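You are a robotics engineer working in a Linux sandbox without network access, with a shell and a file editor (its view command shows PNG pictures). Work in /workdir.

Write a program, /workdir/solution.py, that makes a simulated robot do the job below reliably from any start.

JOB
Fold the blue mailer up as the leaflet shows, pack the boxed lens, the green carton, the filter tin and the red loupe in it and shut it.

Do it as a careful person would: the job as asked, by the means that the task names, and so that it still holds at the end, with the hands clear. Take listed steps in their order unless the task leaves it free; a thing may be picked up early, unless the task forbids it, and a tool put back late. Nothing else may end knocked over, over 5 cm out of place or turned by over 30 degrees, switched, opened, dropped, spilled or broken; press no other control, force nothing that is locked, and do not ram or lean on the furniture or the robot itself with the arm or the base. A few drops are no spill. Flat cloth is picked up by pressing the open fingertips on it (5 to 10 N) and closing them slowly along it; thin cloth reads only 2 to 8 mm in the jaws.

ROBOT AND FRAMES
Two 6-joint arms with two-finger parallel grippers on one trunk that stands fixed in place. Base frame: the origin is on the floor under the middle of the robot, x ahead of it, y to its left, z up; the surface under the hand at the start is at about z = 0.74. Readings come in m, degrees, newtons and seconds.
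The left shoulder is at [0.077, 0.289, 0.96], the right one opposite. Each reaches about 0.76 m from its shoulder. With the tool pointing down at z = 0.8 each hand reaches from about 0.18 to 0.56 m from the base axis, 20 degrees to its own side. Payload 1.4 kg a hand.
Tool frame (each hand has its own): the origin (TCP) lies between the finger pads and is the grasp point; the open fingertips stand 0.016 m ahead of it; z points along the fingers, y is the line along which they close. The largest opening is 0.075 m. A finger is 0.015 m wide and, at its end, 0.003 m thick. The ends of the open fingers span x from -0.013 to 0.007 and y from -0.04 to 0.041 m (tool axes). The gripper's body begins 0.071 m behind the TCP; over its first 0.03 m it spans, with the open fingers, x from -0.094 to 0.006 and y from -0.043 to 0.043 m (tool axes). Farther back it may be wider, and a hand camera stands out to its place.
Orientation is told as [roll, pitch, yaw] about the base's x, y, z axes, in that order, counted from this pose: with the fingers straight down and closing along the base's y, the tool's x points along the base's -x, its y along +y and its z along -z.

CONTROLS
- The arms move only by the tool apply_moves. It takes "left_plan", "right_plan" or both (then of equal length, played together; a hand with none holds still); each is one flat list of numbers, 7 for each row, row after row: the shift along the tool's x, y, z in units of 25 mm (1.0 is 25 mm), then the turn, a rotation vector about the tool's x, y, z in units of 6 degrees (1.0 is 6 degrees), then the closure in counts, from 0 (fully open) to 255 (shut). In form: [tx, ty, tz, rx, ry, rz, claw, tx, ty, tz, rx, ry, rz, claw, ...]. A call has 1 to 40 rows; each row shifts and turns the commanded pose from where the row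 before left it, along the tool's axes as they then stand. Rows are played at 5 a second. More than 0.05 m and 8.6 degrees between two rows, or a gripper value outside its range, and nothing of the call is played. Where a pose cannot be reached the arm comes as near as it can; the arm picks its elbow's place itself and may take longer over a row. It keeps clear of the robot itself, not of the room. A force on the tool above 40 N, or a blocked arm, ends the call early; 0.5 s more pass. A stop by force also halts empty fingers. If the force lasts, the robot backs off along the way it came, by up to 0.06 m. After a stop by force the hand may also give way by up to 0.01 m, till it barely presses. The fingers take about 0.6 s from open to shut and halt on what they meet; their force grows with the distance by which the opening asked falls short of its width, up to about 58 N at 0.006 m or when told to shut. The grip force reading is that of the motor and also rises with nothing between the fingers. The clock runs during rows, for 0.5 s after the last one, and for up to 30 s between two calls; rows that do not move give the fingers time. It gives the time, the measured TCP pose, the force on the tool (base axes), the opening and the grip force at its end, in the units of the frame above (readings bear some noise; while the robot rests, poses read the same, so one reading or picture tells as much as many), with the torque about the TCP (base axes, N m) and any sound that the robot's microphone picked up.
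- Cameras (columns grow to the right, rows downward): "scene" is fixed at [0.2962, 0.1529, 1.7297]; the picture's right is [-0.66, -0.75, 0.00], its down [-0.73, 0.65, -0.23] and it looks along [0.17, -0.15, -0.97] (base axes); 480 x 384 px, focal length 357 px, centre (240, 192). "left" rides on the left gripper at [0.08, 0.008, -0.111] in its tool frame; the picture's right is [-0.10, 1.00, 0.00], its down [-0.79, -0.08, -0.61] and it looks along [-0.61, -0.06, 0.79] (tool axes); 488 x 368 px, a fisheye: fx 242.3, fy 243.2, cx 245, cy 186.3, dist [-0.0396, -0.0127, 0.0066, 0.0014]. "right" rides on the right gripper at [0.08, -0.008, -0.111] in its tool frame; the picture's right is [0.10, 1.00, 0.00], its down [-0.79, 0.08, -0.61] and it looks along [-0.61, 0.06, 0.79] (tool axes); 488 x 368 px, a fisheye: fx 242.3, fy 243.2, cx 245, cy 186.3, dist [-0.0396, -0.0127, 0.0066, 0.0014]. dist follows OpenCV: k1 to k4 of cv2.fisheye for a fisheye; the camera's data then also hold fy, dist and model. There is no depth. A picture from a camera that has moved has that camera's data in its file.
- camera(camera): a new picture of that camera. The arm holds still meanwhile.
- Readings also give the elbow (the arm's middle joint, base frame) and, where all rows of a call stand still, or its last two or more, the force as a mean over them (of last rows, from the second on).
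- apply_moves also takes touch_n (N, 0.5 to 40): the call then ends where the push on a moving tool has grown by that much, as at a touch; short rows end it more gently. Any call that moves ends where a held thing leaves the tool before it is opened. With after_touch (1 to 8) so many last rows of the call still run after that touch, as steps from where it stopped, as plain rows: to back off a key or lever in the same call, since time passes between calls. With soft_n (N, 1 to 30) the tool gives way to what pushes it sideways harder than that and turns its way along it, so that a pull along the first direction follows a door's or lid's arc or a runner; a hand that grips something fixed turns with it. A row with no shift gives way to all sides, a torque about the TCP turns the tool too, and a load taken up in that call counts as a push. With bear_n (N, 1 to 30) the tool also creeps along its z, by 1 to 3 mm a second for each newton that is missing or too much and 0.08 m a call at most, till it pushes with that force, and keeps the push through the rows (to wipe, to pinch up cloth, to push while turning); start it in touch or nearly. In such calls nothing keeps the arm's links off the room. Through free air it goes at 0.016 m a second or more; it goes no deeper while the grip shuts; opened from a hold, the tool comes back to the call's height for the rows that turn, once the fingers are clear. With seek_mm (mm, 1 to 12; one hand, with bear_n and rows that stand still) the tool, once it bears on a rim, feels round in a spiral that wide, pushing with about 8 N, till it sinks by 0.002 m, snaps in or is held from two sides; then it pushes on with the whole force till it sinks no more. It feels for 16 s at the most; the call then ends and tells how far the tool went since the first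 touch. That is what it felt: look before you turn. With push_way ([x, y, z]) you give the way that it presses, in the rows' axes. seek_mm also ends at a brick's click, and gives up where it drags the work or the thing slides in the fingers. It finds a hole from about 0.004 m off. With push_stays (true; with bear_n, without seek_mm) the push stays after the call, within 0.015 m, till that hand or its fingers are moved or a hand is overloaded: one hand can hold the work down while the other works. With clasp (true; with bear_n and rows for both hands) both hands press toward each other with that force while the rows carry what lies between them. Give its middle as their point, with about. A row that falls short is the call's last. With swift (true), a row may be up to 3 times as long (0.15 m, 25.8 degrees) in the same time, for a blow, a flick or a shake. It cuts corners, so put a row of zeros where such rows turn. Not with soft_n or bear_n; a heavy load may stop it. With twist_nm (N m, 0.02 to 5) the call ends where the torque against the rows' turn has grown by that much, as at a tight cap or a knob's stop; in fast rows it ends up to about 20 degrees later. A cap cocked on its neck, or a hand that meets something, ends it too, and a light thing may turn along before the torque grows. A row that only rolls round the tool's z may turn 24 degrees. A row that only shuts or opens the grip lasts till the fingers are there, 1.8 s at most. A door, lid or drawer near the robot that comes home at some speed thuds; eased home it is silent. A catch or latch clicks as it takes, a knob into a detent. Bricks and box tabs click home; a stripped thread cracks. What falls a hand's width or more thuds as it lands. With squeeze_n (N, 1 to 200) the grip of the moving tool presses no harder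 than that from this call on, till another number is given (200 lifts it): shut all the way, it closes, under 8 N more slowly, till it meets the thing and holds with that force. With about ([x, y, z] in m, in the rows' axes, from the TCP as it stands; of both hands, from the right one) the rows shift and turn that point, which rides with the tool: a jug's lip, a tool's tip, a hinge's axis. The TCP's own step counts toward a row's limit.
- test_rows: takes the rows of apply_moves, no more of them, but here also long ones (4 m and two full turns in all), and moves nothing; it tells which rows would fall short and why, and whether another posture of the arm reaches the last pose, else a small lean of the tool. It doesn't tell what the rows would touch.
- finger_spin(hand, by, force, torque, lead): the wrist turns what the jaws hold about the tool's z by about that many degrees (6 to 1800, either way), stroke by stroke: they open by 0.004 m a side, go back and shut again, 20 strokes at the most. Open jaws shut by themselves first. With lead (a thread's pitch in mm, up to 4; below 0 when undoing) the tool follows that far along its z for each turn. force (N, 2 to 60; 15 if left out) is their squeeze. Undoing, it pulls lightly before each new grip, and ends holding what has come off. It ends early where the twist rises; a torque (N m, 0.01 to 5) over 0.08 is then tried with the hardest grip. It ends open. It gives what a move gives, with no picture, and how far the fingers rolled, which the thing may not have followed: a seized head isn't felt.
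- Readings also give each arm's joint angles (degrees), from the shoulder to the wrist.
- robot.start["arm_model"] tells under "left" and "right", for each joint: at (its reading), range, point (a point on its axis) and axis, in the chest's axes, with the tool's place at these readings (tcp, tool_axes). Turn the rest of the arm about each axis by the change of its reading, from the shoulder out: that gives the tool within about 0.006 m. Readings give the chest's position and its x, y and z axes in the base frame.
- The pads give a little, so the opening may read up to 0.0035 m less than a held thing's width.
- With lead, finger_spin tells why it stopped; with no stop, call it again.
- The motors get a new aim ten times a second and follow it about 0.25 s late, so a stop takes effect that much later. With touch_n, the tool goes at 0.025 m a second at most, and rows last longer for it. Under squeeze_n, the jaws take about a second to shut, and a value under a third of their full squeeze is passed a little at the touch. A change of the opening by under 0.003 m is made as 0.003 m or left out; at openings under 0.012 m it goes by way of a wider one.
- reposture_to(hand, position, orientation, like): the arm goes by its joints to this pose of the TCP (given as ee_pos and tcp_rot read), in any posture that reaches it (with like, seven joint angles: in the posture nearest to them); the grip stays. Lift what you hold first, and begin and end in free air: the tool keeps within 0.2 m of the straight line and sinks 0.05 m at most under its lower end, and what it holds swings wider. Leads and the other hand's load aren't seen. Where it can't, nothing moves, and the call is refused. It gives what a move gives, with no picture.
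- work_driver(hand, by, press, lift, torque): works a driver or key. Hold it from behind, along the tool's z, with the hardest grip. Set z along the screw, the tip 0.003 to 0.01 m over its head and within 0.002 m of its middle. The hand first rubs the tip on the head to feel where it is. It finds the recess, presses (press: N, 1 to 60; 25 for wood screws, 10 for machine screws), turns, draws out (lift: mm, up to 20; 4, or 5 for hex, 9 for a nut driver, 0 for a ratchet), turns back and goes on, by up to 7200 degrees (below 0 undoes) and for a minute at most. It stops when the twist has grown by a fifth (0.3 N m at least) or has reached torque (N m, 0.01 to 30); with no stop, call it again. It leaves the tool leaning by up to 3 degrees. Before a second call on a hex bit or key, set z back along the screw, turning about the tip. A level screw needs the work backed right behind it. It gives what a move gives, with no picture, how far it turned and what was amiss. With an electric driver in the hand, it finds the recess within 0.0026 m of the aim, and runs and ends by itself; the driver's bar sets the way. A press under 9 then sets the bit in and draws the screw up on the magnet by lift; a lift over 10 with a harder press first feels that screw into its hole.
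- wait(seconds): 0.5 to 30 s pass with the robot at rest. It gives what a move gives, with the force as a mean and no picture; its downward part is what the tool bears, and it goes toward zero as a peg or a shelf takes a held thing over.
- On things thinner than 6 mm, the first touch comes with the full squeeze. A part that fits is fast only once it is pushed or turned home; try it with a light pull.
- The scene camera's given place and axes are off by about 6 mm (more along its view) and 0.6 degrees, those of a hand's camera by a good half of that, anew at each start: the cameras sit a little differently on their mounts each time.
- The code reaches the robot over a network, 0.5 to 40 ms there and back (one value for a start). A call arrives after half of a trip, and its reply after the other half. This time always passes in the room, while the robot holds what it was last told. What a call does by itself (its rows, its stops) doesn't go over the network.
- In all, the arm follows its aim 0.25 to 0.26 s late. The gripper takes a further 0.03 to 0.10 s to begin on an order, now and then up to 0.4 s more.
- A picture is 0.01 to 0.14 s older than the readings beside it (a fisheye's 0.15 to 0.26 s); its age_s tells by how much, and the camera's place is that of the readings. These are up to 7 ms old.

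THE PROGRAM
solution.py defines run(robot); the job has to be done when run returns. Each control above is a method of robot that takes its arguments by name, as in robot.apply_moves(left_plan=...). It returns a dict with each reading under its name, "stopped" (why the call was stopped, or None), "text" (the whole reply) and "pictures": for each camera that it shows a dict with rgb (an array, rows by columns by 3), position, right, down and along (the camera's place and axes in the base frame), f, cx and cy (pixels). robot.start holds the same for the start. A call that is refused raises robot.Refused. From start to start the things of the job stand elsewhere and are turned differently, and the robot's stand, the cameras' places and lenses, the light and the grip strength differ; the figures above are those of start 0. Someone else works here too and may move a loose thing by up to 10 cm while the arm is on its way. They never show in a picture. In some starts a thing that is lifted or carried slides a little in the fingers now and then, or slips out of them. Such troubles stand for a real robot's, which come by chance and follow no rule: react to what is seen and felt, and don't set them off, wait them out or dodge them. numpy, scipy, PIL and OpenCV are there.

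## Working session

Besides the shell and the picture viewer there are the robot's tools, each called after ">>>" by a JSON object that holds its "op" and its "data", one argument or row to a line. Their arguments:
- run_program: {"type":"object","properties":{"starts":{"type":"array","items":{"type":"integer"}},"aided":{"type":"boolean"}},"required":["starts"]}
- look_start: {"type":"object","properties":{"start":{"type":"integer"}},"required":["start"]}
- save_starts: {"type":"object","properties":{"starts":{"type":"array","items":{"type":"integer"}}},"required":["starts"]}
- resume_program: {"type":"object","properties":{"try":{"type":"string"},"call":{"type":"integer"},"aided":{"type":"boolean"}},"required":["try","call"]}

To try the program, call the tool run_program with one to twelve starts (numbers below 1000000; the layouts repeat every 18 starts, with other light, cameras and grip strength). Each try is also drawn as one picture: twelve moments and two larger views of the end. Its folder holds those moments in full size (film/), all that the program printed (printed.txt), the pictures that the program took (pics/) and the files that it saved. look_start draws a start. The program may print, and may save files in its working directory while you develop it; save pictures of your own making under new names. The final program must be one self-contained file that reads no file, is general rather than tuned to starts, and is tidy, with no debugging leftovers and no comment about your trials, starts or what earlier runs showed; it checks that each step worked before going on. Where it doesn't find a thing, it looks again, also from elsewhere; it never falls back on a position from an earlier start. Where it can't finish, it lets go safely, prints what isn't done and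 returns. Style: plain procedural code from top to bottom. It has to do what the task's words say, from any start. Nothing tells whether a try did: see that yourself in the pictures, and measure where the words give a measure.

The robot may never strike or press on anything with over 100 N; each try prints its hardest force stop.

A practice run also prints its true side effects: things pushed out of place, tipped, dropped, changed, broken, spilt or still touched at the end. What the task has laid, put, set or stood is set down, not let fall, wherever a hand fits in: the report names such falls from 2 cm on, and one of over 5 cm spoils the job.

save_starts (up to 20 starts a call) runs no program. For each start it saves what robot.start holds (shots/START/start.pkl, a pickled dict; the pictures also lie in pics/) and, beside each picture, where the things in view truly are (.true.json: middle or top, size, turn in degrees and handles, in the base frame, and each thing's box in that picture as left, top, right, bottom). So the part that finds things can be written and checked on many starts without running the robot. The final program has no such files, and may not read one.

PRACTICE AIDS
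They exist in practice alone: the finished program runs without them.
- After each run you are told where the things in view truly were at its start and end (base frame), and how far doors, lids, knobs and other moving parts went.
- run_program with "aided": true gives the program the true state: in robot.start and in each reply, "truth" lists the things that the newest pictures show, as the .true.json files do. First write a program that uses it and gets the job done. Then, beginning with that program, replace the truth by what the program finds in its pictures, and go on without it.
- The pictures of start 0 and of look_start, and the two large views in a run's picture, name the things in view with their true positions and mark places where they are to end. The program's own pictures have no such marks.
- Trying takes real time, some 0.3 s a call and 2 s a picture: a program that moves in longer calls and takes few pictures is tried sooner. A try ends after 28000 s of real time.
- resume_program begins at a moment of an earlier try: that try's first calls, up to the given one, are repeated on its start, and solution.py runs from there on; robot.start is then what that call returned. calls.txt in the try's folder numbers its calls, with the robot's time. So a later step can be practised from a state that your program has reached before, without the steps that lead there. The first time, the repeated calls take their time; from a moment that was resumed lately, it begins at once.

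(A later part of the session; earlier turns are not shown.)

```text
truly, at the end (base frame, m): blue mailer middle [0.401, 0.035, 0.742], turned -69.0 degrees; boxed lens middle [0.477, 0.282, 0.753], turned -70.0 degrees; blue mailer inside top [0.404, 0.037, 0.743], turned -69.0 degrees; green carton middle [0.352, 0.294, 0.751], turned 22.0 degrees; filter tin middle [0.354, -0.229, 0.75], turned 145.0 degrees; red loupe middle [0.66, -0.083, 0.754], turned -6.0 degrees; blue mailer left inner wall middle [0.335, 0.21, 0.742], turned to -0.0 degrees (shut 90.0, open 0.0); blue mailer left wall top middle [0.346, 0.18, 0.742], turned to 0.1 degrees (shut 90.0, open 0.0); blue mailer left outer wall middle [0.357, 0.15, 0.742], turned to 0.0 degrees (shut 90.0, open 0.0); blue mailer left back ear middle [0.441, 0.175, 0.742], turned to 0.0 degrees (shut 90.0, open 0.0); blue mailer left front ear middle [0.279, 0.113, 0.742], turned to 0.0 degrees (shut 90.0, open 0.0); blue mailer right front ear middle [0.361, -0.104, 0.742], turned to 0.0 degrees (shut 90.0, open 0.0); blue mailer right inner wall middle [0.467, -0.139, 0.742], turned to -0.0 degrees (shut 90.0, open 0.0); blue mailer left lid wing middle [0.528, 0.194, 0.742], turned to 0.0 degrees (shut 90.0, open 0.0); blue mailer right wall top middle [0.456, -0.109, 0.742], turned to 0.0 degrees (shut 90.0, open 0.0); blue mailer right outer wall middle [0.444, -0.079, 0.742], turned to 0.0 degrees (shut 90.0, open 0.0)
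truly, parts that move: blue mailer front wall turns from 90 (shut) to 0 (open) degrees: 0 at the start, 0 to 0 on the way, 0 at the end; blue mailer right front ear turns from 90 (shut) to 0 (open) degrees: -0 at the start, -0 to -0 on the way, 0 at the end; blue mailer left front ear turns from 90 (shut) to 0 (open) degrees: -0 at the start, -0 to -0 on the way, 0 at the end; blue mailer right outer wall turns from 90 (shut) to 0 (open) degrees: -0 at the start, -0 to -0 on the way, 0 at the end; blue mailer right wall top turns from 90 (shut) to 0 (open) degrees: 0 at the start, 0 to 0 on the way, 0 at the end; blue mailer right inner wall turns from 90 (shut) to 0 (open) degrees: 0 at the start, 0 to 0 on the way, -0 at the end; blue mailer left outer wall turns from 90 (shut) to 0 (open) degrees: -0 at the start, -0 to -0 on the way, 0 at the end; blue mailer back wall turns from 90 (shut) to 0 (open) degrees: -0 at the start, -0 to -0 on the way, -0 at the end
Trying to find the red loupe: the red loupe is not to be seen.
Trying to find the red loupe: the red loupe is not to be seen.
Not done: find the red loupe, clear the boxed lens away, clear the green carton away, clear the filter tin away, clear the red loupe away, slide the mailer into place, crease the front wall, fold the tuck flap, fold the back wall, fold the front wall, turn the mailer, fold the right back ear, fold the right front ear, crease the right side, lock the right side, fold the left back ear, fold the left front ear, crease the left side, lock the left side, fold the lid's wings, straighten the mailer, pack the boxed lens, pack the green carton, pack the filter tin, pack the red loupe, shut the lid.

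start 140: the program ran to its end; ended at 1807 s after 764 calls; force stops 0; side effects: none; picture: runs/135_start140/film.png
truly, at the start (base frame, m): blue mailer middle [0.432, -0.122, 0.741], turned 0.0 degrees; boxed lens middle [0.39, 0.236, 0.753], turned -85.0 degrees; blue mailer inside top [0.432, -0.118, 0.743], turned 0.0 degrees; green carton middle [0.289, 0.302, 0.751], turned -104.0 degrees; filter tin middle [0.349, -0.301, 0.75], turned 94.0 degrees; red loupe middle [0.322, -0.437, 0.754], turned 65.0 degrees; blue mailer left front ear middle [0.316, -0.209, 0.741], turned to -0.0 degrees (shut 90.0, open 0.0); blue mailer left outer wall middle [0.309, -0.122, 0.741], turned to -0.0 degrees (shut 90.0, open 0.0); blue mailer left wall top middle [0.277, -0.122, 0.741], turned to -0.0 degrees (shut 90.0, open 0.0); blue mailer front wall middle [0.432, -0.21, 0.741], turned to 0.0 degrees (shut 90.0, open 0.0); blue mailer left lid wing middle [0.328, 0.054, 0.741], turned to 0.0 degrees (shut 90.0, open 0.0); blue mailer left inner wall middle [0.245, -0.122, 0.741], turned to -0.0 degrees (shut 90.0, open 0.0); blue mailer left back ear middle [0.316, -0.035, 0.741], turned to 0.0 degrees (shut 90.0, open 0.0); blue mailer lid middle [0.432, 0.053, 0.741], turned to -0.0 degrees (shut 90.0, open 0.0); blue mailer tuck flap middle [0.431, 0.135, 0.741], turned to -0.0 degrees (shut 90.0, open 0.0); blue mailer back wall middle [0.432, -0.034, 0.741], turned to -0.0 degrees (shut 90.0, open 0.0)
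truly, at the end (base frame, m): blue mailer middle [0.417, -0.002, 0.741], turned -92.0 degrees; boxed lens middle [0.444, 0.024, 0.756], turned -3.0 degrees; blue mailer inside top [0.421, -0.002, 0.743], turned -92.0 degrees; green carton middle [0.441, -0.029, 0.754], turned -4.0 degrees; filter tin middle [0.391, 0.027, 0.753], turned -7.0 degrees; red loupe middle [0.39, -0.032, 0.757], turned 165.0 degrees; blue mailer left wall top middle [0.42, 0.088, 0.799], turned to 91.2 degrees (shut 90.0, open 0.0); blue mailer left outer wall middle [0.42, 0.091, 0.771], turned to 89.5 degrees (shut 90.0, open 0.0); blue mailer right wall top middle [0.414, -0.092, 0.8], turned to 87.9 degrees (shut 90.0, open 0.0); blue mailer left inner wall middle [0.419, 0.084, 0.771], turned to 88.1 degrees (shut 90.0, open 0.0); blue mailer left lid wing middle [0.419, 0.075, 0.776], turned to 103.3 degrees (shut 90.0, open 0.0); blue mailer right outer wall middle [0.414, -0.096, 0.771], turned to 89.5 degrees (shut 90.0, open 0.0); blue mailer right inner wall middle [0.414, -0.089, 0.771], turned to 91.4 degrees (shut 90.0, open 0.0); blue mailer right lid wing middle [0.414, -0.079, 0.776], turned to 103.1 degrees (shut 90.0, open 0.0); blue mailer front wall middle [0.357, 0.0, 0.77], turned to 89.2 degrees (shut 90.0, open 0.0); blue mailer tuck flap middle [0.36, 0.0, 0.769], turned to 88.6 degrees (shut 90.0, open 0.0)
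truly, parts that move: blue mailer left front ear turns from 90 (shut) to 0 (open) degrees: -0 at the start, -78.1 to 170.4 on the way, 89.5 at the end; blue mailer left outer wall turns from 90 (shut) to 0 (open) degrees: -0 at the start, -0 to 90.8 on the way, 89.5 at the end; blue mailer left wall top turns from 90 (shut) to 0 (open) degrees: -0 at the start, -0 to 99.4 on the way, 91.2 at the end; blue mailer front wall turns from 90 (shut) to 0 (open) degrees: 0 at the start, 0 to 161.5 on the way, 89.2 at the end; blue mailer left lid wing turns from 90 (shut) to 0 (open) degrees: 0 at the start, -0.3 to 172 on the way, 103.3 at the end; blue mailer left inner wall turns from 90 (shut) to 0 (open) degrees: -0 at the start, -0 to 99.6 on the way, 88.1 at the end; blue mailer left back ear turns from 90 (shut) to 0 (open) degrees: 0 at the start, -1.4 to 172 on the way, 89.5 at the end; blue mailer lid turns from 90 (shut) to 0 (open) degrees: -0 at the start, -1.1 to 91.1 on the way, 91 at the end
The mailer is folded, packed and shut.

start 142: the program ran to its end; ended at 2051 s after 837 calls; force stops 0; side effects: none; picture: runs/135_start142/film.png
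truly, at the start (base frame, m): blue mailer middle [0.458, -0.103, 0.741], turned -117.0 degrees; boxed lens middle [0.385, 0.156, 0.753], turned -27.0 degrees; blue mailer inside top [0.462, -0.105, 0.743], turned -117.0 degrees; green carton middle [0.488, 0.23, 0.751], turned -111.0 degrees; filter tin middle [0.571, -0.542, 0.75], turned -114.0 degrees; red loupe middle [0.411, -0.41, 0.754], turned 66.0 degrees; blue mailer front wall middle [0.38, -0.063, 0.741], turned to 0.0 degrees (shut 90.0, open 0.0); blue mailer left front ear middle [0.434, 0.04, 0.741], turned to -0.0 degrees (shut 90.0, open 0.0); blue mailer right front ear middle [0.328, -0.166, 0.741], turned to -0.0 degrees (shut 90.0, open 0.0); blue mailer left outer wall middle [0.514, 0.006, 0.741], turned to -0.0 degrees (shut 90.0, open 0.0); blue mailer left wall top middle [0.529, 0.035, 0.741], turned to 0.0 degrees (shut 90.0, open 0.0); blue mailer right outer wall middle [0.402, -0.212, 0.741], turned to -0.0 degrees (shut 90.0, open 0.0); blue mailer left inner wall middle [0.544, 0.063, 0.741], turned to 0.0 degrees (shut 90.0, open 0.0); blue mailer right wall top middle [0.387, -0.241, 0.741], turned to 0.0 degrees (shut 90.0, open 0.0); blue mailer right inner wall middle [0.373, -0.269, 0.741], turned to 0.0 degrees (shut 90.0, open 0.0); blue mailer back wall middle [0.537, -0.143, 0.741], turned to -0.0 degrees (shut 90.0, open 0.0)
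truly, at the end (base frame, m): blue mailer middle [0.408, 0.002, 0.741], turned -90.0 degrees; boxed lens middle [0.437, 0.03, 0.756], turned 180.0 degrees; blue mailer inside top [0.412, 0.002, 0.743], turned -90.0 degrees; green carton middle [0.435, -0.023, 0.754], turned 179.0 degrees; filter tin middle [0.382, 0.03, 0.753], turned -98.0 degrees; red loupe middle [0.381, -0.029, 0.757], turned 170.0 degrees; blue mailer left wall top middle [0.407, 0.093, 0.8], turned to 89.3 degrees (shut 90.0, open 0.0); blue mailer right wall top middle [0.409, -0.088, 0.8], turned to 90.0 degrees (shut 90.0, open 0.0); blue mailer left outer wall middle [0.407, 0.096, 0.771], turned to 89.5 degrees (shut 90.0, open 0.0); blue mailer right outer wall middle [0.409, -0.091, 0.771], turned to 89.5 degrees (shut 90.0, open 0.0); blue mailer left inner wall middle [0.407, 0.089, 0.771], turned to 90.0 degrees (shut 90.0, open 0.0); blue mailer right inner wall middle [0.409, -0.084, 0.771], turned to 89.3 degrees (shut 90.0, open 0.0); blue mailer left lid wing middle [0.407, 0.08, 0.776], turned to 102.4 degrees (shut 90.0, open 0.0); blue mailer right lid wing middle [0.408, -0.075, 0.776], turned to 103.0 degrees (shut 90.0, open 0.0); blue mailer front wall middle [0.349, 0.002, 0.77], turned to 89.3 degrees (shut 90.0, open 0.0); blue mailer tuck flap middle [0.355, 0.002, 0.769], turned to 95.2 degrees (shut 90.0, open 0.0)
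truly, parts that move: blue mailer front wall turns from 90 (shut) to 0 (open) degrees: 0 at the start, 0 to 161.3 on the way, 89.3 at the end; blue mailer left front ear turns from 90 (shut) to 0 (open) degrees: -0 at the start, -76.7 to 170.5 on the way, 89.5 at the end; blue mailer right front ear turns from 90 (shut) to 0 (open) degrees: -0 at the start, -76.7 to 170.2 on the way, 89.5 at the end; blue mailer left outer wall turns from 90 (shut) to 0 (open) degrees: -0 at the start, -0 to 90.7 on the way, 89.5 at the end; blue mailer left wall top turns from 90 (shut) to 0 (open) degrees: 0 at the start, 0 to 99 on the way, 89.3 at the end; blue mailer right outer wall turns from 90 (shut) to 0 (open) degrees: -0 at the start, -0.9 to 90.9 on the way, 89.5 at the end; blue mailer left inner wall turns from 90 (shut) to 0 (open) degrees: 0 at the start, 0 to 109.2 on the way, 90 at the end; blue mailer right wall top turns from 90 (shut) to 0 (open) degrees: 0 at the start, -0.1 to 98 on the way, 90 at the end
Pushing the mailer: a pose is out of the left arm's reach.
Trying to pack the green carton: the left arm was stopped: stopped in row 26 (left hand): the held thing left the tool; the commanded pose is now the measured one.
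The mailer is folded, packed and shut.

start 143: the program ran to its end; ended at 1794 s after 766 calls; force stops 0; side effects: none; picture: runs/135_start143/film.png
truly, at the start (base frame, m): blue mailer middle [0.51, -0.112, 0.741], turned 158.0 degrees; boxed lens middle [0.552, 0.288, 0.753], turned -171.0 degrees; blue mailer inside top [0.509, -0.116, 0.743], turned 158.0 degrees; green carton middle [0.597, 0.107, 0.751], turned -99.0 degrees; filter tin middle [0.416, -0.485, 0.75], turned -173.0 degrees; red loupe middle [0.64, -0.488, 0.754], turned -113.0 degrees; blue mailer right lid wing middle [0.348, -0.235, 0.741], turned to 0.0 degrees (shut 90.0, open 0.0); blue mailer right back ear middle [0.37, -0.148, 0.741], turned to 0.0 degrees (shut 90.0, open 0.0); blue mailer lid middle [0.444, -0.273, 0.741], turned to -0.0 degrees (shut 90.0, open 0.0); blue mailer tuck flap middle [0.412, -0.35, 0.741], turned to -0.0 degrees (shut 90.0, open 0.0); blue mailer back wall middle [0.477, -0.194, 0.741], turned to -0.0 degrees (shut 90.0, open 0.0); blue mailer right outer wall middle [0.397, -0.065, 0.741], turned to -0.0 degrees (shut 90.0, open 0.0); blue mailer right wall top middle [0.367, -0.053, 0.741], turned to -0.0 degrees (shut 90.0, open 0.0); blue mailer right inner wall middle [0.338, -0.041, 0.741], turned to -0.0 degrees (shut 90.0, open 0.0); blue mailer left lid wing middle [0.539, -0.314, 0.741], turned to 0.0 degrees (shut 90.0, open 0.0); blue mailer left back ear middle [0.585, -0.237, 0.741], turned to 0.0 degrees (shut 90.0, open 0.0)
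truly, at the end (base frame, m): blue mailer middle [0.42, -0.003, 0.741], turned -90.0 degrees; boxed lens middle [0.447, 0.021, 0.756], turned -3.0 degrees; blue mailer inside top [0.424, -0.003, 0.743], turned -90.0 degrees; green carton middle [0.446, -0.031, 0.754], turned 177.0 degrees; filter tin middle [0.396, 0.023, 0.753], turned -75.0 degrees; red loupe middle [0.392, -0.034, 0.757], turned -31.0 degrees; blue mailer left wall top middle [0.42, 0.087, 0.8], turned to 88.6 degrees (shut 90.0, open 0.0); blue mailer right wall top middle [0.419, -0.093, 0.8], turned to 89.9 degrees (shut 90.0, open 0.0); blue mailer left outer wall middle [0.42, 0.091, 0.771], turned to 89.5 degrees (shut 90.0, open 0.0); blue mailer right outer wall middle [0.419, -0.096, 0.771], turned to 89.5 degrees (shut 90.0, open 0.0); blue mailer left inner wall middle [0.42, 0.084, 0.771], turned to 90.7 degrees (shut 90.0, open 0.0); blue mailer right inner wall middle [0.419, -0.089, 0.771], turned to 89.4 degrees (shut 90.0, open 0.0); blue mailer left lid wing middle [0.42, 0.074, 0.776], turned to 103.2 degrees (shut 90.0, open 0.0); blue mailer right lid wing middle [0.419, -0.08, 0.776], turned to 103.1 degrees (shut 90.0, open 0.0); blue mailer front wall middle [0.36, -0.002, 0.77], turned to 89.4 degrees (shut 90.0, open 0.0); blue mailer tuck flap middle [0.367, -0.002, 0.769], turned to 96.1 degrees (shut 90.0, open 0.0)
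truly, parts that move: blue mailer right lid wing turns from 90 (shut) to 0 (open) degrees: 0 at the start, -1 to 172 on the way, 103.1 at the end; blue mailer right back ear turns from 90 (shut) to 0 (open) degrees: 0 at the start, 0 to 172 on the way, 89.5 at the end; blue mailer lid turns from 90 (shut) to 0 (open) degrees: -0 at the start, -0.7 to 91.3 on the way, 91.2 at the end; blue mailer tuck flap turns from 90 (shut) to 0 (open) degrees: -0 at the start, -0 to 172 on the way, 96.1 at the end; blue mailer back wall turns from 90 (shut) to 0 (open) degrees: -0 at the start, -0.1 to 132.2 on the way, 91.3 at the end; blue mailer right outer wall turns from 90 (shut) to 0 (open) degrees: -0 at the start, -1.5 to 90.6 on the way, 89.5 at the end; blue mailer right wall top turns from 90 (shut) to 0 (open) degrees: -0 at the start, -0.2 to 99.2 on the way, 89.9 at the end; blue mailer right inner wall turns from 90 (shut) to 0 (open) degrees: -0 at the start, -0.1 to 103.5 on the way, 89.4 at the end
The mailer is folded, packed and shut.

start 146: the program ran to its end; ended at 1343 s after 553 calls; force stops 0; side effects: none; picture: runs/135_start146/film.png
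truly, at the start (base frame, m): blue mailer middle [0.338, -0.044, 0.741], turned -125.0 degrees; boxed lens middle [0.407, 0.303, 0.753], turned 112.0 degrees; blue mailer inside top [0.341, -0.046, 0.743], turned -125.0 degrees; green carton middle [0.207, 0.219, 0.751], turned -23.0 degrees; filter tin middle [0.294, -0.278, 0.75], turned -35.0 degrees; red loupe middle [0.27, -0.458, 0.754], turned -85.0 degrees; blue mailer front wall middle [0.266, 0.007, 0.741], turned to 0.0 degrees (shut 90.0, open 0.0); blue mailer left front ear middle [0.335, 0.101, 0.741], turned to -0.0 degrees (shut 90.0, open 0.0); blue mailer left outer wall middle [0.409, 0.056, 0.741], turned to -0.0 degrees (shut 90.0, open 0.0); blue mailer right front ear middle [0.2, -0.088, 0.741], turned to -0.0 degrees (shut 90.0, open 0.0); blue mailer left wall top middle [0.428, 0.082, 0.741], turned to 0.0 degrees (shut 90.0, open 0.0); blue mailer left inner wall middle [0.446, 0.108, 0.741], turned to 0.0 degrees (shut 90.0, open 0.0); blue mailer right back ear middle [0.341, -0.189, 0.741], turned to 0.0 degrees (shut 90.0, open 0.0); blue mailer right outer wall middle [0.267, -0.144, 0.741], turned to -0.0 degrees (shut 90.0, open 0.0); blue mailer back wall middle [0.41, -0.095, 0.741], turned to -0.0 degrees (shut 90.0, open 0.0); blue mailer right wall top middle [0.248, -0.17, 0.741], turned to 0.0 degrees (shut 90.0, open 0.0)
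truly, at the end (base frame, m): blue mailer middle [0.37, 0.027, 0.742], turned -174.0 degrees; boxed lens middle [0.387, 0.399, 0.753], turned 150.0 degrees; blue mailer inside top [0.37, 0.023, 0.743], turned -174.0 degrees; green carton middle [0.509, 0.405, 0.751], turned 90.0 degrees; filter tin middle [0.443, -0.4, 0.75], turned 85.0 degrees; red loupe middle [0.27, -0.458, 0.754], turned -85.0 degrees; blue mailer tuck flap middle [0.398, -0.229, 0.741], turned to 0.0 degrees (shut 90.0, open 0.0); blue mailer right lid wing middle [0.286, -0.159, 0.742], turned to 0.0 degrees (shut 90.0, open 0.0); blue mailer lid middle [0.389, -0.146, 0.742], turned to -0.0 degrees (shut 90.0, open 0.0); blue mailer front wall middle [0.36, 0.114, 0.742], turned to 0.0 degrees (shut 90.0, open 0.0); blue mailer right front ear middle [0.245, 0.1, 0.742], turned to 0.6 degrees (shut 90.0, open 0.0); blue mailer left front ear middle [0.476, 0.126, 0.742], turned to 0.3 degrees (shut 90.0, open 0.0); blue mailer right back ear middle [0.264, -0.072, 0.742], turned to 0.0 degrees (shut 90.0, open 0.0); blue mailer left lid wing middle [0.492, -0.136, 0.742], turned to 0.0 degrees (shut 90.0, open 0.0); blue mailer back wall middle [0.38, -0.061, 0.742], turned to -0.0 degrees (shut 90.0, open 0.0); blue mailer right outer wall middle [0.248, 0.014, 0.742], turned to -0.0 degrees (shut 90.0, open 0.0)
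truly, parts that move: blue mailer front wall turns from 90 (shut) to 0 (open) degrees: 0 at the start, -0.1 to 0 on the way, 0 at the end; blue mailer left front ear turns from 90 (shut) to 0 (open) degrees: -0 at the start, -0 to 0.3 on the way, 0.3 at the end; blue mailer left outer wall turns from 90 (shut) to 0 (open) degrees: -0 at the start, -0 to -0 on the way, 0 at the end; blue mailer right front ear turns from 90 (shut) to 0 (open) degrees: -0 at the start, -0 to 0.6 on the way, 0.6 at the end; blue mailer left wall top turns from 90 (shut) to 0 (open) degrees: 0 at the start, -0.1 to 0 on the way, -0 at the end; blue mailer left inner wall turns from 90 (shut) to 0 (open) degrees: 0 at the start, 0 to 0.1 on the way, 0 at the end; blue mailer right back ear turns from 90 (shut) to 0 (open) degrees: 0 at the start, 0 to 0 on the way, 0 at the end; blue mailer right outer wall turns from 90 (shut) to 0 (open) degrees: -0 at the start, -0 to -0 on the way, -0 at the end
Trying to slide the mailer into place: the mailer does not come into place.
Trying to slide the mailer into place: the mailer does not come into place.
Not done: slide the mailer into place, crease the front wall, fold the tuck flap, fold the back wall, fold the front wall, turn the mailer, fold the right back ear, fold the right front ear, crease the right side, lock the right side, fold the left back ear, fold the left front ear, crease the left side, lock the left side, fold the lid's wings, straighten the mailer, pack the boxed lens, pack the green carton, pack the filter tin, pack the red loupe, shut the lid.

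start 144: the program ran to its end; ended at 2091 s after 864 calls; force stops 0; side effects: none; picture: runs/135_start144/film.png
truly, at the start (base frame, m): blue mailer middle [0.554, -0.024, 0.741], turned 78.0 degrees; boxed lens middle [0.384, 0.222, 0.753], turned -65.0 degrees; blue mailer inside top [0.55, -0.023, 0.743], turned 78.0 degrees; green carton middle [0.519, 0.338, 0.751], turned 26.0 degrees; filter tin middle [0.403, -0.342, 0.75], turned 164.0 degrees; red loupe middle [0.544, -0.312, 0.754], turned -17.0 degrees; blue mailer right lid wing middle [0.402, 0.113, 0.741], turned to 0.0 degrees (shut 90.0, open 0.0); blue mailer right back ear middle [0.492, 0.107, 0.741], turned to 0.0 degrees (shut 90.0, open 0.0); blue mailer tuck flap middle [0.302, 0.028, 0.741], turned to -0.0 degrees (shut 90.0, open 0.0); blue mailer left lid wing middle [0.361, -0.09, 0.741], turned to 0.0 degrees (shut 90.0, open 0.0); blue mailer lid middle [0.383, 0.011, 0.741], turned to -0.0 degrees (shut 90.0, open 0.0); blue mailer left back ear middle [0.446, -0.12, 0.741], turned to 0.0 degrees (shut 90.0, open 0.0); blue mailer back wall middle [0.467, -0.006, 0.741], turned to -0.0 degrees (shut 90.0, open 0.0); blue mailer right wall top middle [0.585, 0.128, 0.741], turned to 0.0 degrees (shut 90.0, open 0.0); blue mailer right outer wall middle [0.578, 0.096, 0.741], turned to -0.0 degrees (shut 90.0, open 0.0); blue mailer right inner wall middle [0.591, 0.159, 0.741], turned to 0.0 degrees (shut 90.0, open 0.0)
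truly, at the end (base frame, m): blue mailer middle [0.387, -0.008, 0.741], turned -90.0 degrees; boxed lens middle [0.416, 0.018, 0.756], turned -2.0 degrees; blue mailer inside top [0.391, -0.008, 0.743], turned -90.0 degrees; green carton middle [0.415, -0.035, 0.754], turned -4.0 degrees; filter tin middle [0.366, 0.02, 0.753], turned -76.0 degrees; red loupe middle [0.367, -0.037, 0.757], turned 55.0 degrees; blue mailer left wall top middle [0.388, 0.082, 0.8], turned to 81.8 degrees (shut 90.0, open 0.0); blue mailer right wall top middle [0.387, -0.098, 0.8], turned to 83.1 degrees (shut 90.0, open 0.0); blue mailer left outer wall middle [0.388, 0.085, 0.771], turned to 89.6 degrees (shut 90.0, open 0.0); blue mailer right outer wall middle [0.387, -0.102, 0.771], turned to 89.6 degrees (shut 90.0, open 0.0); blue mailer left inner wall middle [0.388, 0.078, 0.772], turned to 97.4 degrees (shut 90.0, open 0.0); blue mailer right inner wall middle [0.387, -0.094, 0.772], turned to 96.1 degrees (shut 90.0, open 0.0); blue mailer left lid wing middle [0.388, 0.07, 0.776], turned to 101.4 degrees (shut 90.0, open 0.0); blue mailer right lid wing middle [0.387, -0.085, 0.776], turned to 103.1 degrees (shut 90.0, open 0.0); blue mailer lid middle [0.388, -0.008, 0.797], turned to 91.3 degrees (shut 90.0, open 0.0); blue mailer front wall middle [0.328, -0.008, 0.77], turned to 89.5 degrees (shut 90.0, open 0.0)
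truly, parts that move: blue mailer right lid wing turns from 90 (shut) to 0 (open) degrees: 0 at the start, -0.7 to 172 on the way, 103.1 at the end; blue mailer right back ear turns from 90 (shut) to 0 (open) degrees: 0 at the start, -1.4 to 172 on the way, 89.5 at the end; blue mailer tuck flap turns from 90 (shut) to 0 (open) degrees: -0 at the start, -0.1 to 172 on the way, 96.1 at the end; blue mailer left lid wing turns from 90 (shut) to 0 (open) degrees: 0 at the start, -0.6 to 172 on the way, 101.4 at the end; blue mailer lid turns from 90 (shut) to 0 (open) degrees: -0 at the start, -3.3 to 91.5 on the way, 91.3 at the end; blue mailer left back ear turns from 90 (shut) to 0 (open) degrees: 0 at the start, -1.4 to 172 on the way, 89.5 at the end; blue mailer back wall turns from 90 (shut) to 0 (open) degrees: -0 at the start, -0.1 to 135.1 on the way, 91.2 at the end; blue mailer right wall top turns from 90 (shut) to 0 (open) degrees: 0 at the start, 0 to 99 on the way, 83.1 at the end
The mailer is folded, packed and shut.

start 145: the program ran to its end; ended at 2023 s after 844 calls; force stops 0; side effects: none; picture: runs/135_start145/film.png
truly, at the start (base frame, m): blue mailer middle [0.426, 0.044, 0.741], turned 145.0 degrees; boxed lens middle [0.304, 0.465, 0.753], turned 174.0 degrees; blue mailer inside top [0.424, 0.041, 0.743], turned 145.0 degrees; green carton middle [0.387, 0.293, 0.751], turned -65.0 degrees; filter tin middle [0.238, -0.251, 0.75], turned 77.0 degrees; red loupe middle [0.368, -0.317, 0.754], turned 46.0 degrees; blue mailer right front ear middle [0.382, 0.182, 0.741], turned to -0.0 degrees (shut 90.0, open 0.0); blue mailer right wall top middle [0.3, 0.134, 0.741], turned to 0.0 degrees (shut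 90.0, open 0.0); blue mailer right outer wall middle [0.326, 0.115, 0.741], turned to -0.0 degrees (shut 90.0, open 0.0); blue mailer right inner wall middle [0.274, 0.152, 0.741], turned to 0.0 degrees (shut 90.0, open 0.0); blue mailer right lid wing middle [0.24, -0.039, 0.741], turned to 0.0 degrees (shut 90.0, open 0.0); blue mailer lid middle [0.325, -0.098, 0.741], turned to -0.0 degrees (shut 90.0, open 0.0); blue mailer front wall middle [0.477, 0.115, 0.741], turned to 0.0 degrees (shut 90.0, open 0.0); blue mailer right back ear middle [0.281, 0.041, 0.741], turned to 0.0 degrees (shut 90.0, open 0.0); blue mailer tuck flap middle [0.277, -0.165, 0.741], turned to -0.0 degrees (shut 90.0, open 0.0); blue mailer back wall middle [0.375, -0.028, 0.741], turned to -0.0 degrees (shut 90.0, open 0.0)
truly, at the end (base frame, m): blue mailer middle [0.403, -0.004, 0.741], turned -93.0 degrees; boxed lens middle [0.435, 0.019, 0.756], turned 175.0 degrees; blue mailer inside top [0.407, -0.005, 0.743], turned -93.0 degrees; green carton middle [0.428, -0.032, 0.754], turned -5.0 degrees; filter tin middle [0.378, 0.027, 0.753], turned 31.0 degrees; red loupe middle [0.379, -0.03, 0.757], turned 170.0 degrees; blue mailer left wall top middle [0.408, 0.086, 0.8], turned to 86.2 degrees (shut 90.0, open 0.0); blue mailer right wall top middle [0.398, -0.094, 0.8], turned to 89.5 degrees (shut 90.0, open 0.0); blue mailer left outer wall middle [0.408, 0.089, 0.771], turned to 89.5 degrees (shut 90.0, open 0.0); blue mailer right outer wall middle [0.398, -0.098, 0.771], turned to 89.5 degrees (shut 90.0, open 0.0); blue mailer left inner wall middle [0.408, 0.082, 0.771], turned to 93.1 degrees (shut 90.0, open 0.0); blue mailer right inner wall middle [0.398, -0.091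, 0.771], turned to 89.8 degrees (shut 90.0, open 0.0); blue mailer left lid wing middle [0.407, 0.074, 0.776], turned to 99.8 degrees (shut 90.0, open 0.0); blue mailer right lid wing middle [0.399, -0.081, 0.776], turned to 103.2 degrees (shut 90.0, open 0.0); blue mailer front wall middle [0.344, -0.001, 0.77], turned to 89.3 degrees (shut 90.0, open 0.0); blue mailer tuck flap middle [0.349, -0.001, 0.769], turned to 94.5 degrees (shut 90.0, open 0.0)
truly, parts that move: blue mailer right front ear turns from 90 (shut) to 0 (open) degrees: -0 at the start, -74.2 to 171 on the way, 89.5 at the end; blue mailer right wall top turns from 90 (shut) to 0 (open) degrees: 0 at the start, -0.4 to 98.5 on the way, 89.5 at the end; blue mailer right outer wall turns from 90 (shut) to 0 (open) degrees: -0 at the start, -0 to 91.1 on the way, 89.5 at the end; blue mailer right inner wall turns from 90 (shut) to 0 (open) degrees: 0 at the start, -0.3 to 99.7 on the way, 89.8 at the end; blue mailer right lid wing turns from 90 (shut) to 0 (open) degrees: 0 at the start, -0.8 to 172 on the way, 103.2 at the end; blue mailer lid turns from 90 (shut) to 0 (open) degrees: -0 at the start, -1.1 to 91.1 on the way, 91 at the end; blue mailer front wall turns from 90 (shut) to 0 (open) degrees: 0 at the start, 0 to 161.2 on the way, 89.3 at the end; blue mailer right back ear turns from 90 (shut) to 0 (open) degrees: 0 at the start, -0.4 to 172 on the way, 89.5 at the end
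The mailer is folded, packed and shut.
```

```bash
cd /workdir && ls runs/135_start129/pics | grep png | tr '\n' ' ' | cut -c1-1500; echo; cat src/d_spot.py
```

```text
000_left.png 000_right.png 000_scene.png 001_scene.png 005_scene.png 009_left.png 012_left.png 016_left.png 019_left.png 023_left.png 026_left.png 030_left.png 033_left.png 037_left.png 040_left.png 044_left.png 047_left.png 051_left.png 054_left.png 058_left.png 061_left.png 065_left.png 068_left.png 072_left.png 076_left.png 080_left.png 085_right.png 089_right.png 092_right.png 096_right.png 099_right.png 103_right.png 106_right.png 110_right.png 113_right.png 117_right.png 120_right.png 124_right.png 127_right.png 130_right.png 134_right.png 137_right.png 140_right.png 144_right.png 147_right.png 151_right.png 154_right.png 157_scene.png 181_scene.png 183_left.png 184_scene.png 185_scene.png 186_scene.png 187_scene.png 188_scene.png 189_scene.png 190_scene.png 193_right.png 194_scene.png 197_left.png 198_scene.png 201_right.png 202_scene.png 204_right.png 205_scene.png 208_left.png 209_scene.png 211_left.png 212_scene.png 218_left.png 220_scene.png 221_scene.png 222_scene.png 223_scene.png 224_scene.png 226_right.png 227_scene.png 230_left.png 231_scene.png 234_right.png 235_scene.png 237_right.png 238_scene.png 241_left.png 242_scene.png 244_left.png 245_scene.png 251_left.png 

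# ---------------------------------------------------------------- seeing the things

FINE = 0.0005       # m to a pixel in the drawings of the things


def tints(colours):
    """Colours (multiples of the table's) in a form that is zero for the table and cares little about shade."""
    logs = np.log((np.float32(colours) + 0.15) / 1.15)
    light = logs.mean(-1, keepdims=True)
    return logs - light + 0.65 * np.maximum(light, 0.3 * light)


def packed_loops(view):
    """Loops in the picture round the things that have been packed."""
    box = world.box
    for name in world.packed:
        (left, back), (length, width, height) = ITEMS[name].place, ITEMS[name].shapes[0].size
        corners = np.vstack([patch(width + 8, length + 8, z, -left, back) for z in (0, height + 3)])
        yield cv2.convexHull(np.float32(project(view, corners @ rot(Z, box["yaw"]).T + [box["x"], box["y"], TABLE])))[:, 0]


def tinted(view, points):
    """The tints at these points, but zero where they are hidden or show the card or a packed thing."""
    card = cv2.dilate(paint(view.rgb.shape, card_loops(view, world.box)), np.ones((7, 7))) * np.clip(view.votes + 0.7, 0, 1)
    pixels = project(view, points)
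    colours = tints(sample(view.rgb, pixels, 0) / table_colour(view))
    unlike = np.clip(np.abs(colours @ np.float32([-0.45, 1, -0.55])) / 0.12 - 1, 0, 1)      # greener or redder than the card's blue
    shown = in_sight(view, points) * (1 - sample(paint(view.rgb.shape, packed_loops(view)), pixels, 0))
    return colours * (shown * (1 - sample(card, pixels, 0) * (1 - unlike)))[..., None]


def draw_item(shape, yaw, eye, blur):
    """The thing's tints on the plane of its top, as seen from this eye over its foot, and how much each spot counts."""
    picture, covers, height = np.ones((201, 201, 3), np.float32), [], shape.size[2] / 1000
    for points, colour in shape.layers:
        points = points @ rot(Z, yaw).T
        flat = eye + (points - eye) * (eye[2] - height) / (eye[2] - points[:, 2:])
        covers.append(paint(picture.shape, [cv2.convexHull(np.float32(flat[:, 1::-1] / FINE + 100))[:, 0]]))
        picture += covers[-1][..., None] * (np.float32(colour) - picture)
    near = np.minimum(8 * cv2.GaussianBlur(covers[1], (0, 0), 8), 1)
    return tints(cv2.GaussianBlur(picture, (0, 0), blur / FINE)), near * (1 - 0.6 * (covers[0] - covers[1]).clip(0))


def match_item(view, shape, middle, reach, coarse, yaws):
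    """The best fit of the thing within this reach of the middle: how much of its looks is there, its x, y and yaw."""
    best = (-np.inf,)
    half, pitch, eye = 100 // coarse, FINE * coarse, view.t - [*middle, TABLE]
    xs, ys = (at + pitch * np.arange(-int(far / pitch) - half, int(far / pitch) + half + 1) for at, far in zip(middle, reach))
    grid = np.dstack([*np.meshgrid(xs, ys, indexing="ij"), np.full((len(xs), len(ys)), TABLE + shape.size[2] / 1000)])
    seen = cv2.GaussianBlur(tinted(view, grid), (0, 0), 0.0012 / pitch)
    blur = np.hypot(0.0012, 0.85 * np.linalg.norm(eye) / view.focal[0])
    for yaw in [0] if shape.round else yaws:
        drawn, weight = (a[::coarse, ::coarse] for a in draw_item(shape, yaw, eye, blur))
        drawn -= np.average(drawn.mean(2), weights=weight)
        common, power, shade = (cv2.matchTemplate(a, b.copy(), cv2.TM_CCORR) for a, b in (
            (seen, drawn * weight[..., None]), ((seen ** 2).sum(2), weight), (seen.sum(2), weight)))
        strength = common / ((drawn ** 2).sum(2) * weight).sum()
        fits = common * np.abs(strength) / (power - shade ** 2 / (3 * weight.sum()) + 1e-3)
        fits *= np.minimum(np.minimum(np.abs(strength) / 0.8, 1), 1.6 / np.maximum(strength, 1))
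        best = max(best, (fits.max(), *grid[half:-half, half:-half].reshape(-1, 3)[fits.argmax(), :2], yaw))
    return best


def spot_item(view, shape, middle=None, reach=None):
    """Where the picture shows the thing, by default anywhere on the table: how well, and its x, y and yaw."""
    if middle is None:
        return max(spot_item(view, shape, (world.far - 0.235, y), (0.255, 0.135)) for y in (-0.41, -0.14, 0.13, 0.4))
    fit = match_item(view, shape, middle, reach, 4, range(0, 360, 10))
    for far, coarse, turns in ((0.01, 2, range(-12, 13, 4)), (0.003, 1, range(-3, 4))):
        fit = match_item(view, shape, fit[1:3], (far, far), coarse, [fit[3] + turn for turn in turns])
    return fit[0], fit[1:]
```

View /workdir/runs/135_start129/film.png

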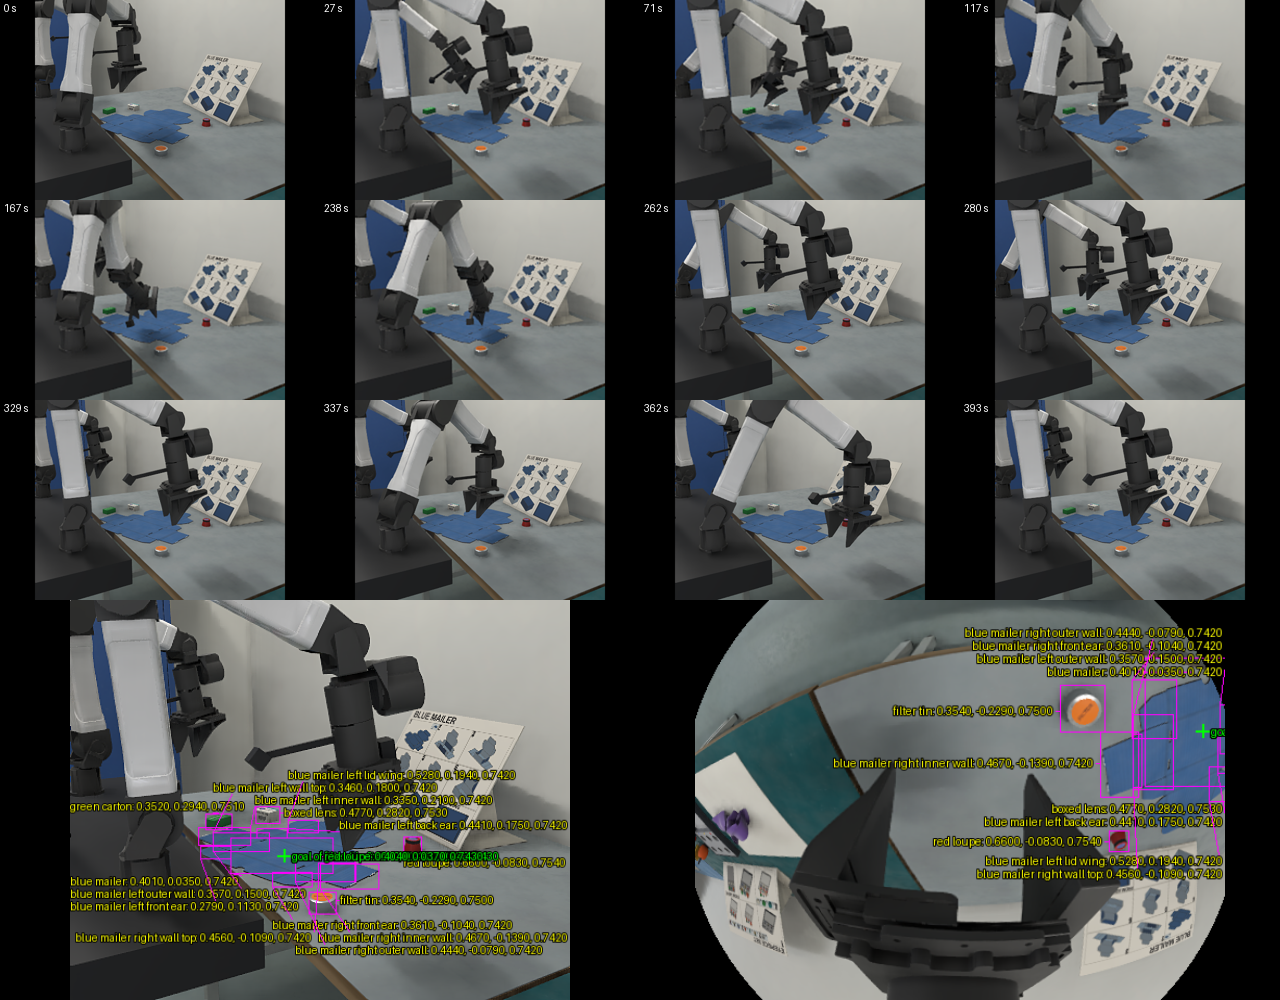

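```bash
cd /workdir && sed -n 1,135p src/g_pack.py
```

```text
# ---------------------------------------------------------------- packing and shutting

GRIP = 12       # N with which a thing is held


def look_over(x, y):
    """A picture of this spot from a hand that is brought over it, or None if no hand gets there."""
    options = []
    for hand in world.hands.values():
        around = obstacles(hand)
        for heading, pitch in itertools.product(range(-90, 91, 30), (0, 20)):
            pose = mark(hand, (0, -60, 110 + pitch), (0, pitch, 0), OPEN, frame=own_frame(hand, x, y, heading))
            options.append((min(ease(hand, [pose], around), 40) + 60 * min(hand.side * y, 0) - abs(heading) / 30, hand, pose))
    room, hand, pose = max(options, key=lambda option: option[0])
    if room > 10:
        with suppress(Trouble):
            rest(other(hand))
            travel(hand, pose)
            return look(hand.name)


def in_mailer(place):
    """How far (mm) this place is to the left and to the back of the mailer's middle, or None if it is not within the walls."""
    box = world.box
    right, back = np.subtract(place[:2], (box["x"], box["y"])) @ rot(Z, box["yaw"])[:2, :2] * 1000
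    return np.array([-right, back]) if box["innerL"] and abs(right) < 85 and abs(back) < 57 else None


def recognise(view, name, least, *where):
    """Note where and how the thing lies, if the picture shows it that well. Gives its likeliest place, if any is likely."""
    def taken(place):
        return any(np.hypot(x - place[0], y - place[1]) < 0.025 for x, y, _ in world.items.values())

    shapes = ITEMS[name].shapes[:None if name in world.handled else 1]
    fits = [(*spot_item(view, shape, *where), shape) for shape in shapes]
    score, place, shape = max(fits, key=lambda fit: fit[0] + 0.1 * (fit[2] is shapes[0]) - taken(fit[1]))
    found(name, score, place, str(shape.size))
    if score > least and not taken(place):
        world.items[name], world.shapes[name] = place, shape
    return place[:2] if score > 0.2 else None


def find_in_mailer(name, view):
    """How far (mm) the picture shows the thing from its place in the mailer. It is infinitely far if it is not in there."""
    world.items.pop(name, None)
    recognise(view, name, 0.12, (world.box["x"], world.box["y"]), (0.04, 0.065))
    place = in_mailer(world.items[name]) if name in world.items else None
    return np.inf if place is None else np.linalg.norm(place - ITEMS[name].place)


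def find_item(name):
    """Look for a thing in the mailer and from above, and if that fails with the hands, in one spot after the other."""
    last = world.items.pop(name, None)
    if world.box["innerL"] and find_in_mailer(name, observe()) < np.inf:
        return
    world.items.pop(name, None)
    guess = recognise(look("scene"), name, 0.6)
    last = last[:2] if last else guess
    spots = [(world.far - back, y) for back in (0.34, 0.12) for y in (-0.41, -0.14, 0.13, 0.38)]
    for spot in [last, guess, *sorted(spots, key=lambda spot: np.hypot(*np.subtract(spot, last or 0)))]:
        for _ in range(2):      # the second look is at what the first one hints at
            view = spot and name not in world.items and look_over(*spot)
            spot = view and recognise(view, name, 0.6, spot, (0.15, 0.15))
        if name not in world.items:
            recognise(look("scene"), name, 0.6)
    demand(name in world.items, f"the {name} is not to be seen")


def grasp_mark(hand, frame, pitch, gap, back=0, up=0, roll=0):
    """The hand on a thing that stands at the frame's origin, or drawn back and up from there (mm)."""
    return mark(hand, (0, -2 - back, 7 + up), (0, pitch, roll), gap, frame=frame)


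def way_in(hand, frame, pitch, gap):
    """Marks down to a thing. From the first, the hand's camera looks at it as steeply as the arm's reach allows."""
    lean = max(pitch, 0) * np.interp(np.hypot(frame[0][0] - 0.06, frame[0][1] - 0.3 * hand.side), (0.46, 0.58), (0.5, 1))
    back = 10 if pitch >= 0 else -5
    return [grasp_mark(hand, frame, min(lean, pitch), gap, back, 50 + lean), grasp_mark(hand, frame, pitch, gap, back, 25),
            grasp_mark(hand, frame, pitch, gap)]


def grasps(name, pitches, turns):
    """Ways to take a thing, the easiest first: (ease, hand, heading, pitch). At no turn it is taken across its width."""
    x, y, yaw = world.items[name]
    headings = range(-160, 181, 20) if world.shapes[name].round else [yaw + turn for turn in turns]
    found = []
    for hand in world.hands.values():
        around = obstacles(hand, name)
        for heading, pitch in itertools.product(headings, pitches):
            room = ease(hand, way_in(hand, own_frame(hand, x, y, heading), pitch, OPEN), around)
            failures = world.tried.count((hand.side, round(heading / 30), pitch))
            found.append((min(room, 50) + 30 * min(hand.side * y, 0) - abs(pitch) / 10 - 4 * failures ** 2, hand, heading, pitch))
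    return sorted(found, key=lambda grasp: -grasp[0])


def check_grip(hand, name):
    hand.load = hand.load if read_gap(hand) > 17 else None
    demand(read_gap(hand) > 17, f"the {name} has slipped out of the fingers")


def pick(hand, name, heading, pitch):
    """Look at a thing from close by, take it and lift it."""
    shape, (x, y, yaw) = world.shapes[name], world.items[name]
    world.tried.append((hand.side, round(heading / 30), pitch))
    rest(other(hand))
    travel(hand, way_in(hand, own_frame(hand, x, y, heading), pitch, OPEN)[0])
    score, place = spot_item(look(hand.name), shape, (x, y), (0.03, 0.03))
    found(name, score, place, 'close')
    if D.dry: score, place = 1, (x, y, yaw)
    off, turn = np.hypot(place[0] - x, place[1] - y), 0 if shape.round else wrap(place[2] - yaw, 180)
    least = 0.15 if world.troubled and off < 0.008 else 0.55        # after a trouble it has just been seen there
    demand(score > least and off < 0.02 and abs(turn) < 25, f"the {name} is no longer where it was")
    frame = own_frame(hand, *place[:2], heading + turn)
    glide(hand, *way_in(hand, frame, pitch, OPEN)[1:])
    world.handled.add(name)
    demand(fingertip(hand, 0, frame)[2] < 15, f"the fingers do not get down beside the {name}")
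    glide(hand, *[grasp_mark(hand, frame, pitch, 0)] * 8, squeeze_n=GRIP)
    note(hand, 'grip')
    width, slack = shape.size[int(abs(wrap(heading - yaw, 180)) < 45)], 0 if shape is ITEMS[name].shapes[0] else 6
    demand(width - 6 - slack < read_gap(hand) < width + 2.5 + slack, f"the fingers have not caught the {name} squarely")
    hand.load = SimpleNamespace(name=name, frame=frame, pitch=pitch)
    glide(hand, grasp_mark(hand, frame, pitch, 0, 0, 10), grasp_mark(hand, frame, pitch, 0, 10 * np.sign(pitch), 50), step=10)
    note(hand, 'lifted')
    check_grip(hand, name)


def put_down(hand, frame, pitch):
    """Stand the load on the table."""
    travel(hand, way_in(hand, frame, pitch, 0)[0])
    glide(hand, *way_in(hand, frame, pitch, 0)[1:])
    check_grip(hand, hand.load.name)
    hand.load, marks = None, way_in(hand, frame, pitch, OPEN)
    glide(hand, *[marks[-1]] * 3, *marks[-2::-1], squeeze_n=200)
```

```bash
cd /workdir && cat dev/seq.py && cat dev/views.py | head -40 && sed -n 1,60p src/d_see.py
```

```text
exec(open('/workdir/dev/h.py').read())
def tagof(what): return ''.join(w[:5].title() for w in what.replace("'s","").split() if w not in('the','into','away','blue','boxed','green','filter','red'))
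def failed(e):
    import traceback
    tb=' < '.join(f'{f.name}:{f.lineno}' for f in traceback.extract_tb(e.__traceback__)[:0:-1])
    msg=f'TIP retry {D.tag} call {D.n}: {e} | {tb}'
    if D.dry: print(msg)
    else: log(msg,*(f"{h.name[0]}:{np.round(fingertip(h))} g{read_gap(h):.0f}" for h in world.hands.values() if world.box),state() if D.truth else '')
_demand=demand
def demand(c,t): D.dry or _demand(c,t)
_observe,_confirm,_find=observe,confirm,find_item
def observe(*a,**k):
    if not D.dry: return _observe(*a,**k)
def confirm(*a,**k):
    if not D.dry: return _confirm(*a,**k)
def hook(tag): pass
def go(robot,keepfile=None,last=None,first=None,pre=None,once=False):
    with session(robot,keepfile=keepfile) as (L,R):
        vars(world).setdefault('packed',[])
        for h in(L,R): h.letter=h.name[0].upper()
        if world.box: world.box={**dict.fromkeys(PANELS,0),**world.box}
        if pre: pre()
        T=list_steps();tags=[tagof(t[0]) for t in T];i=tags.index(first) if first else tags.index(keepfile[1])+1 if keepfile else 0
        for tag,t in list(zip(tags,T))[i:tags.index(last)+1 if last else None]:
            D.tag=tag;hook(tag)
            if not attempt(t[0],1 if once else t[1],t[2]): log('TIP FAIL',tag);break
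            keep(tag)
            if tag[:4] in('Pack','Shut') and D.truth and not D.dry: item_state()
exec(open('/workdir/dev/h.py').read())
def load_views(run,cam='scene'):
    out=[]
    for p in pickle.load(open(glob.glob(f'/workdir/runs/{run}/pics.pkl')[0],'rb')):
        if 'view' not in p or (cam and p['cam'] not in cam): continue
        v=SimpleNamespace(**p['view']);v.rgb=cv2.GaussianBlur(np.float32(p['pic']['rgb']),(0,0),.6);sh=v.rgb.shape[:2]
        v.free=np.float32(np.unpackbits(p['free'])[:sh[0]*sh[1]].reshape(sh));v.blue=(v.rgb[...,2]-v.rgb[...,0])/(v.rgb.sum(2)+30)
        if p['cam']=='scene': v.votes=blue_votes(v)
        v.tag,v.n,v.cam,v.prior,v.items,v.raw=p['tag'],p['n'],p['cam'],p['box'],p['items'],p['pic']['rgb'];v.truth=v.true_items=None;v.reply=p['reply']
        if p['gauge'] and p['truth']:
            world.gauge=p['gauge'];D.truth=p['all'];D.fresh={t['name'].replace('blue mailer ','') for t in p['truth']};v.truth=truth_box();v.fresh=D.fresh
            v.true_items={n:to_mine(*D.truth[n]['centre'][:2],D.truth[n]['yaw']) for n in ITEMS if n in D.truth}
        out.append(v)
    return out
def crop(v,box,k=4,r=85):
    c=np.int32(project(v,np.array([v.truth['x'],v.truth['y'],.78])));o=overlay(v,box,k=k) if box else cv2.resize(v.raw,None,fx=k,fy=k,interpolation=cv2.INTER_CUBIC)
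    o=np.pad(o,((r*k,r*k),(r*k,r*k),(0,0)));return o[c[1]*k:(c[1]+2*r)*k,c[0]*k:(c[0]+2*r)*k]
# ---------------------------------------------------------------- seeing

def look(name):
    """A new picture, with its camera's true place."""
    picture = world.robot.camera(camera=name)["pictures"][name]
    R = Rotation.from_matrix(np.c_[picture["right"], picture["down"], picture["along"]]).as_matrix()
    view = SimpleNamespace(
        R=R, t=np.array(picture["position"]), dist=picture.get("dist") if name != "scene" else None,
        focal=np.array([picture["f"], picture.get("fy", picture["f"])]), centre=np.array([picture["cx"], picture["cy"]]),
        rgb=cv2.GaussianBlur(np.float32(picture["rgb"]), (0, 0), 0.6))
    hand = next((hand for hand in world.hands.values() if hand.name == name), None)
    if hand:
        p, R = read_pose(hand)
        view.q, view.mount = read_joints(hand), (R.T @ view.R, R.T @ (view.t - p))
        view.R, view.t = hand_camera(hand, view)
    else:
        view.R, view.t = nudged(view, world.scene_error)
    balls = [blocking_balls(arm, read_joints(arm), read_gap(arm) / 1000) for arm in world.hands.values()]
    view.free = free_pixels(view, np.vstack(balls))
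    view.blue = blueness(view.rgb)
    view.votes = blue_votes(view)
    return view


def hand_camera(hand, view):
    p, R = true_pose(hand, view.q)
    return R @ hand.true.mount_turn @ view.mount[0], p + R @ (view.mount[1] + hand.true.mount_shift)


def nudged(view, error):
    """The camera's axes and place after a small turn (degrees) and shift (mm)."""
    return from_rotvec(np.radians(error[:3])) @ view.R, view.t + error[3:] / 1000


def blocking_balls(hand, q, gap):
    joints = chain(hand.true, q)[3]
    return np.vstack([arm_balls(hand, q, gap), beads(joints[1], joints[2], 0.055, 6)]) + [0, 0, 0, 0.004]


def free_pixels(view, balls):
    """1 where the picture is not hidden by these balls, else 0."""
    free = np.zeros(view.rgb.shape[:2], np.float32)
    free[4:-4, 4:-4] = 1
    if view.dist is not None:
        free *= np.linalg.norm(np.dstack(np.indices(free.shape))[..., ::-1] - view.centre, axis=2) < 235
    depths = (balls[:, :3] - view.t) @ view.R[:, 2]
    for ball, depth in zip(balls, depths):
        if depth > 0.06:
            radius = view.focal[0] * ball[3] / (depth if view.dist is None else np.linalg.norm(ball[:3] - view.t))
            cv2.circle(free, np.int32(project(view, ball[:3])), int(radius + 1.5), 0, -1)
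    return free


def project(view, points, pose=None):
    R, t = pose or (view.R, view.t)
    local = (points - t) @ R
    if view.dist is None:
        return view.centre + view.focal * local[..., :2] / local[..., 2:]
    aside = np.linalg.norm(local[..., :2], axis=-1, keepdims=True) + 1e-9
    angle = np.minimum(np.arctan2(aside, local[..., 2:]), 1.6)
```

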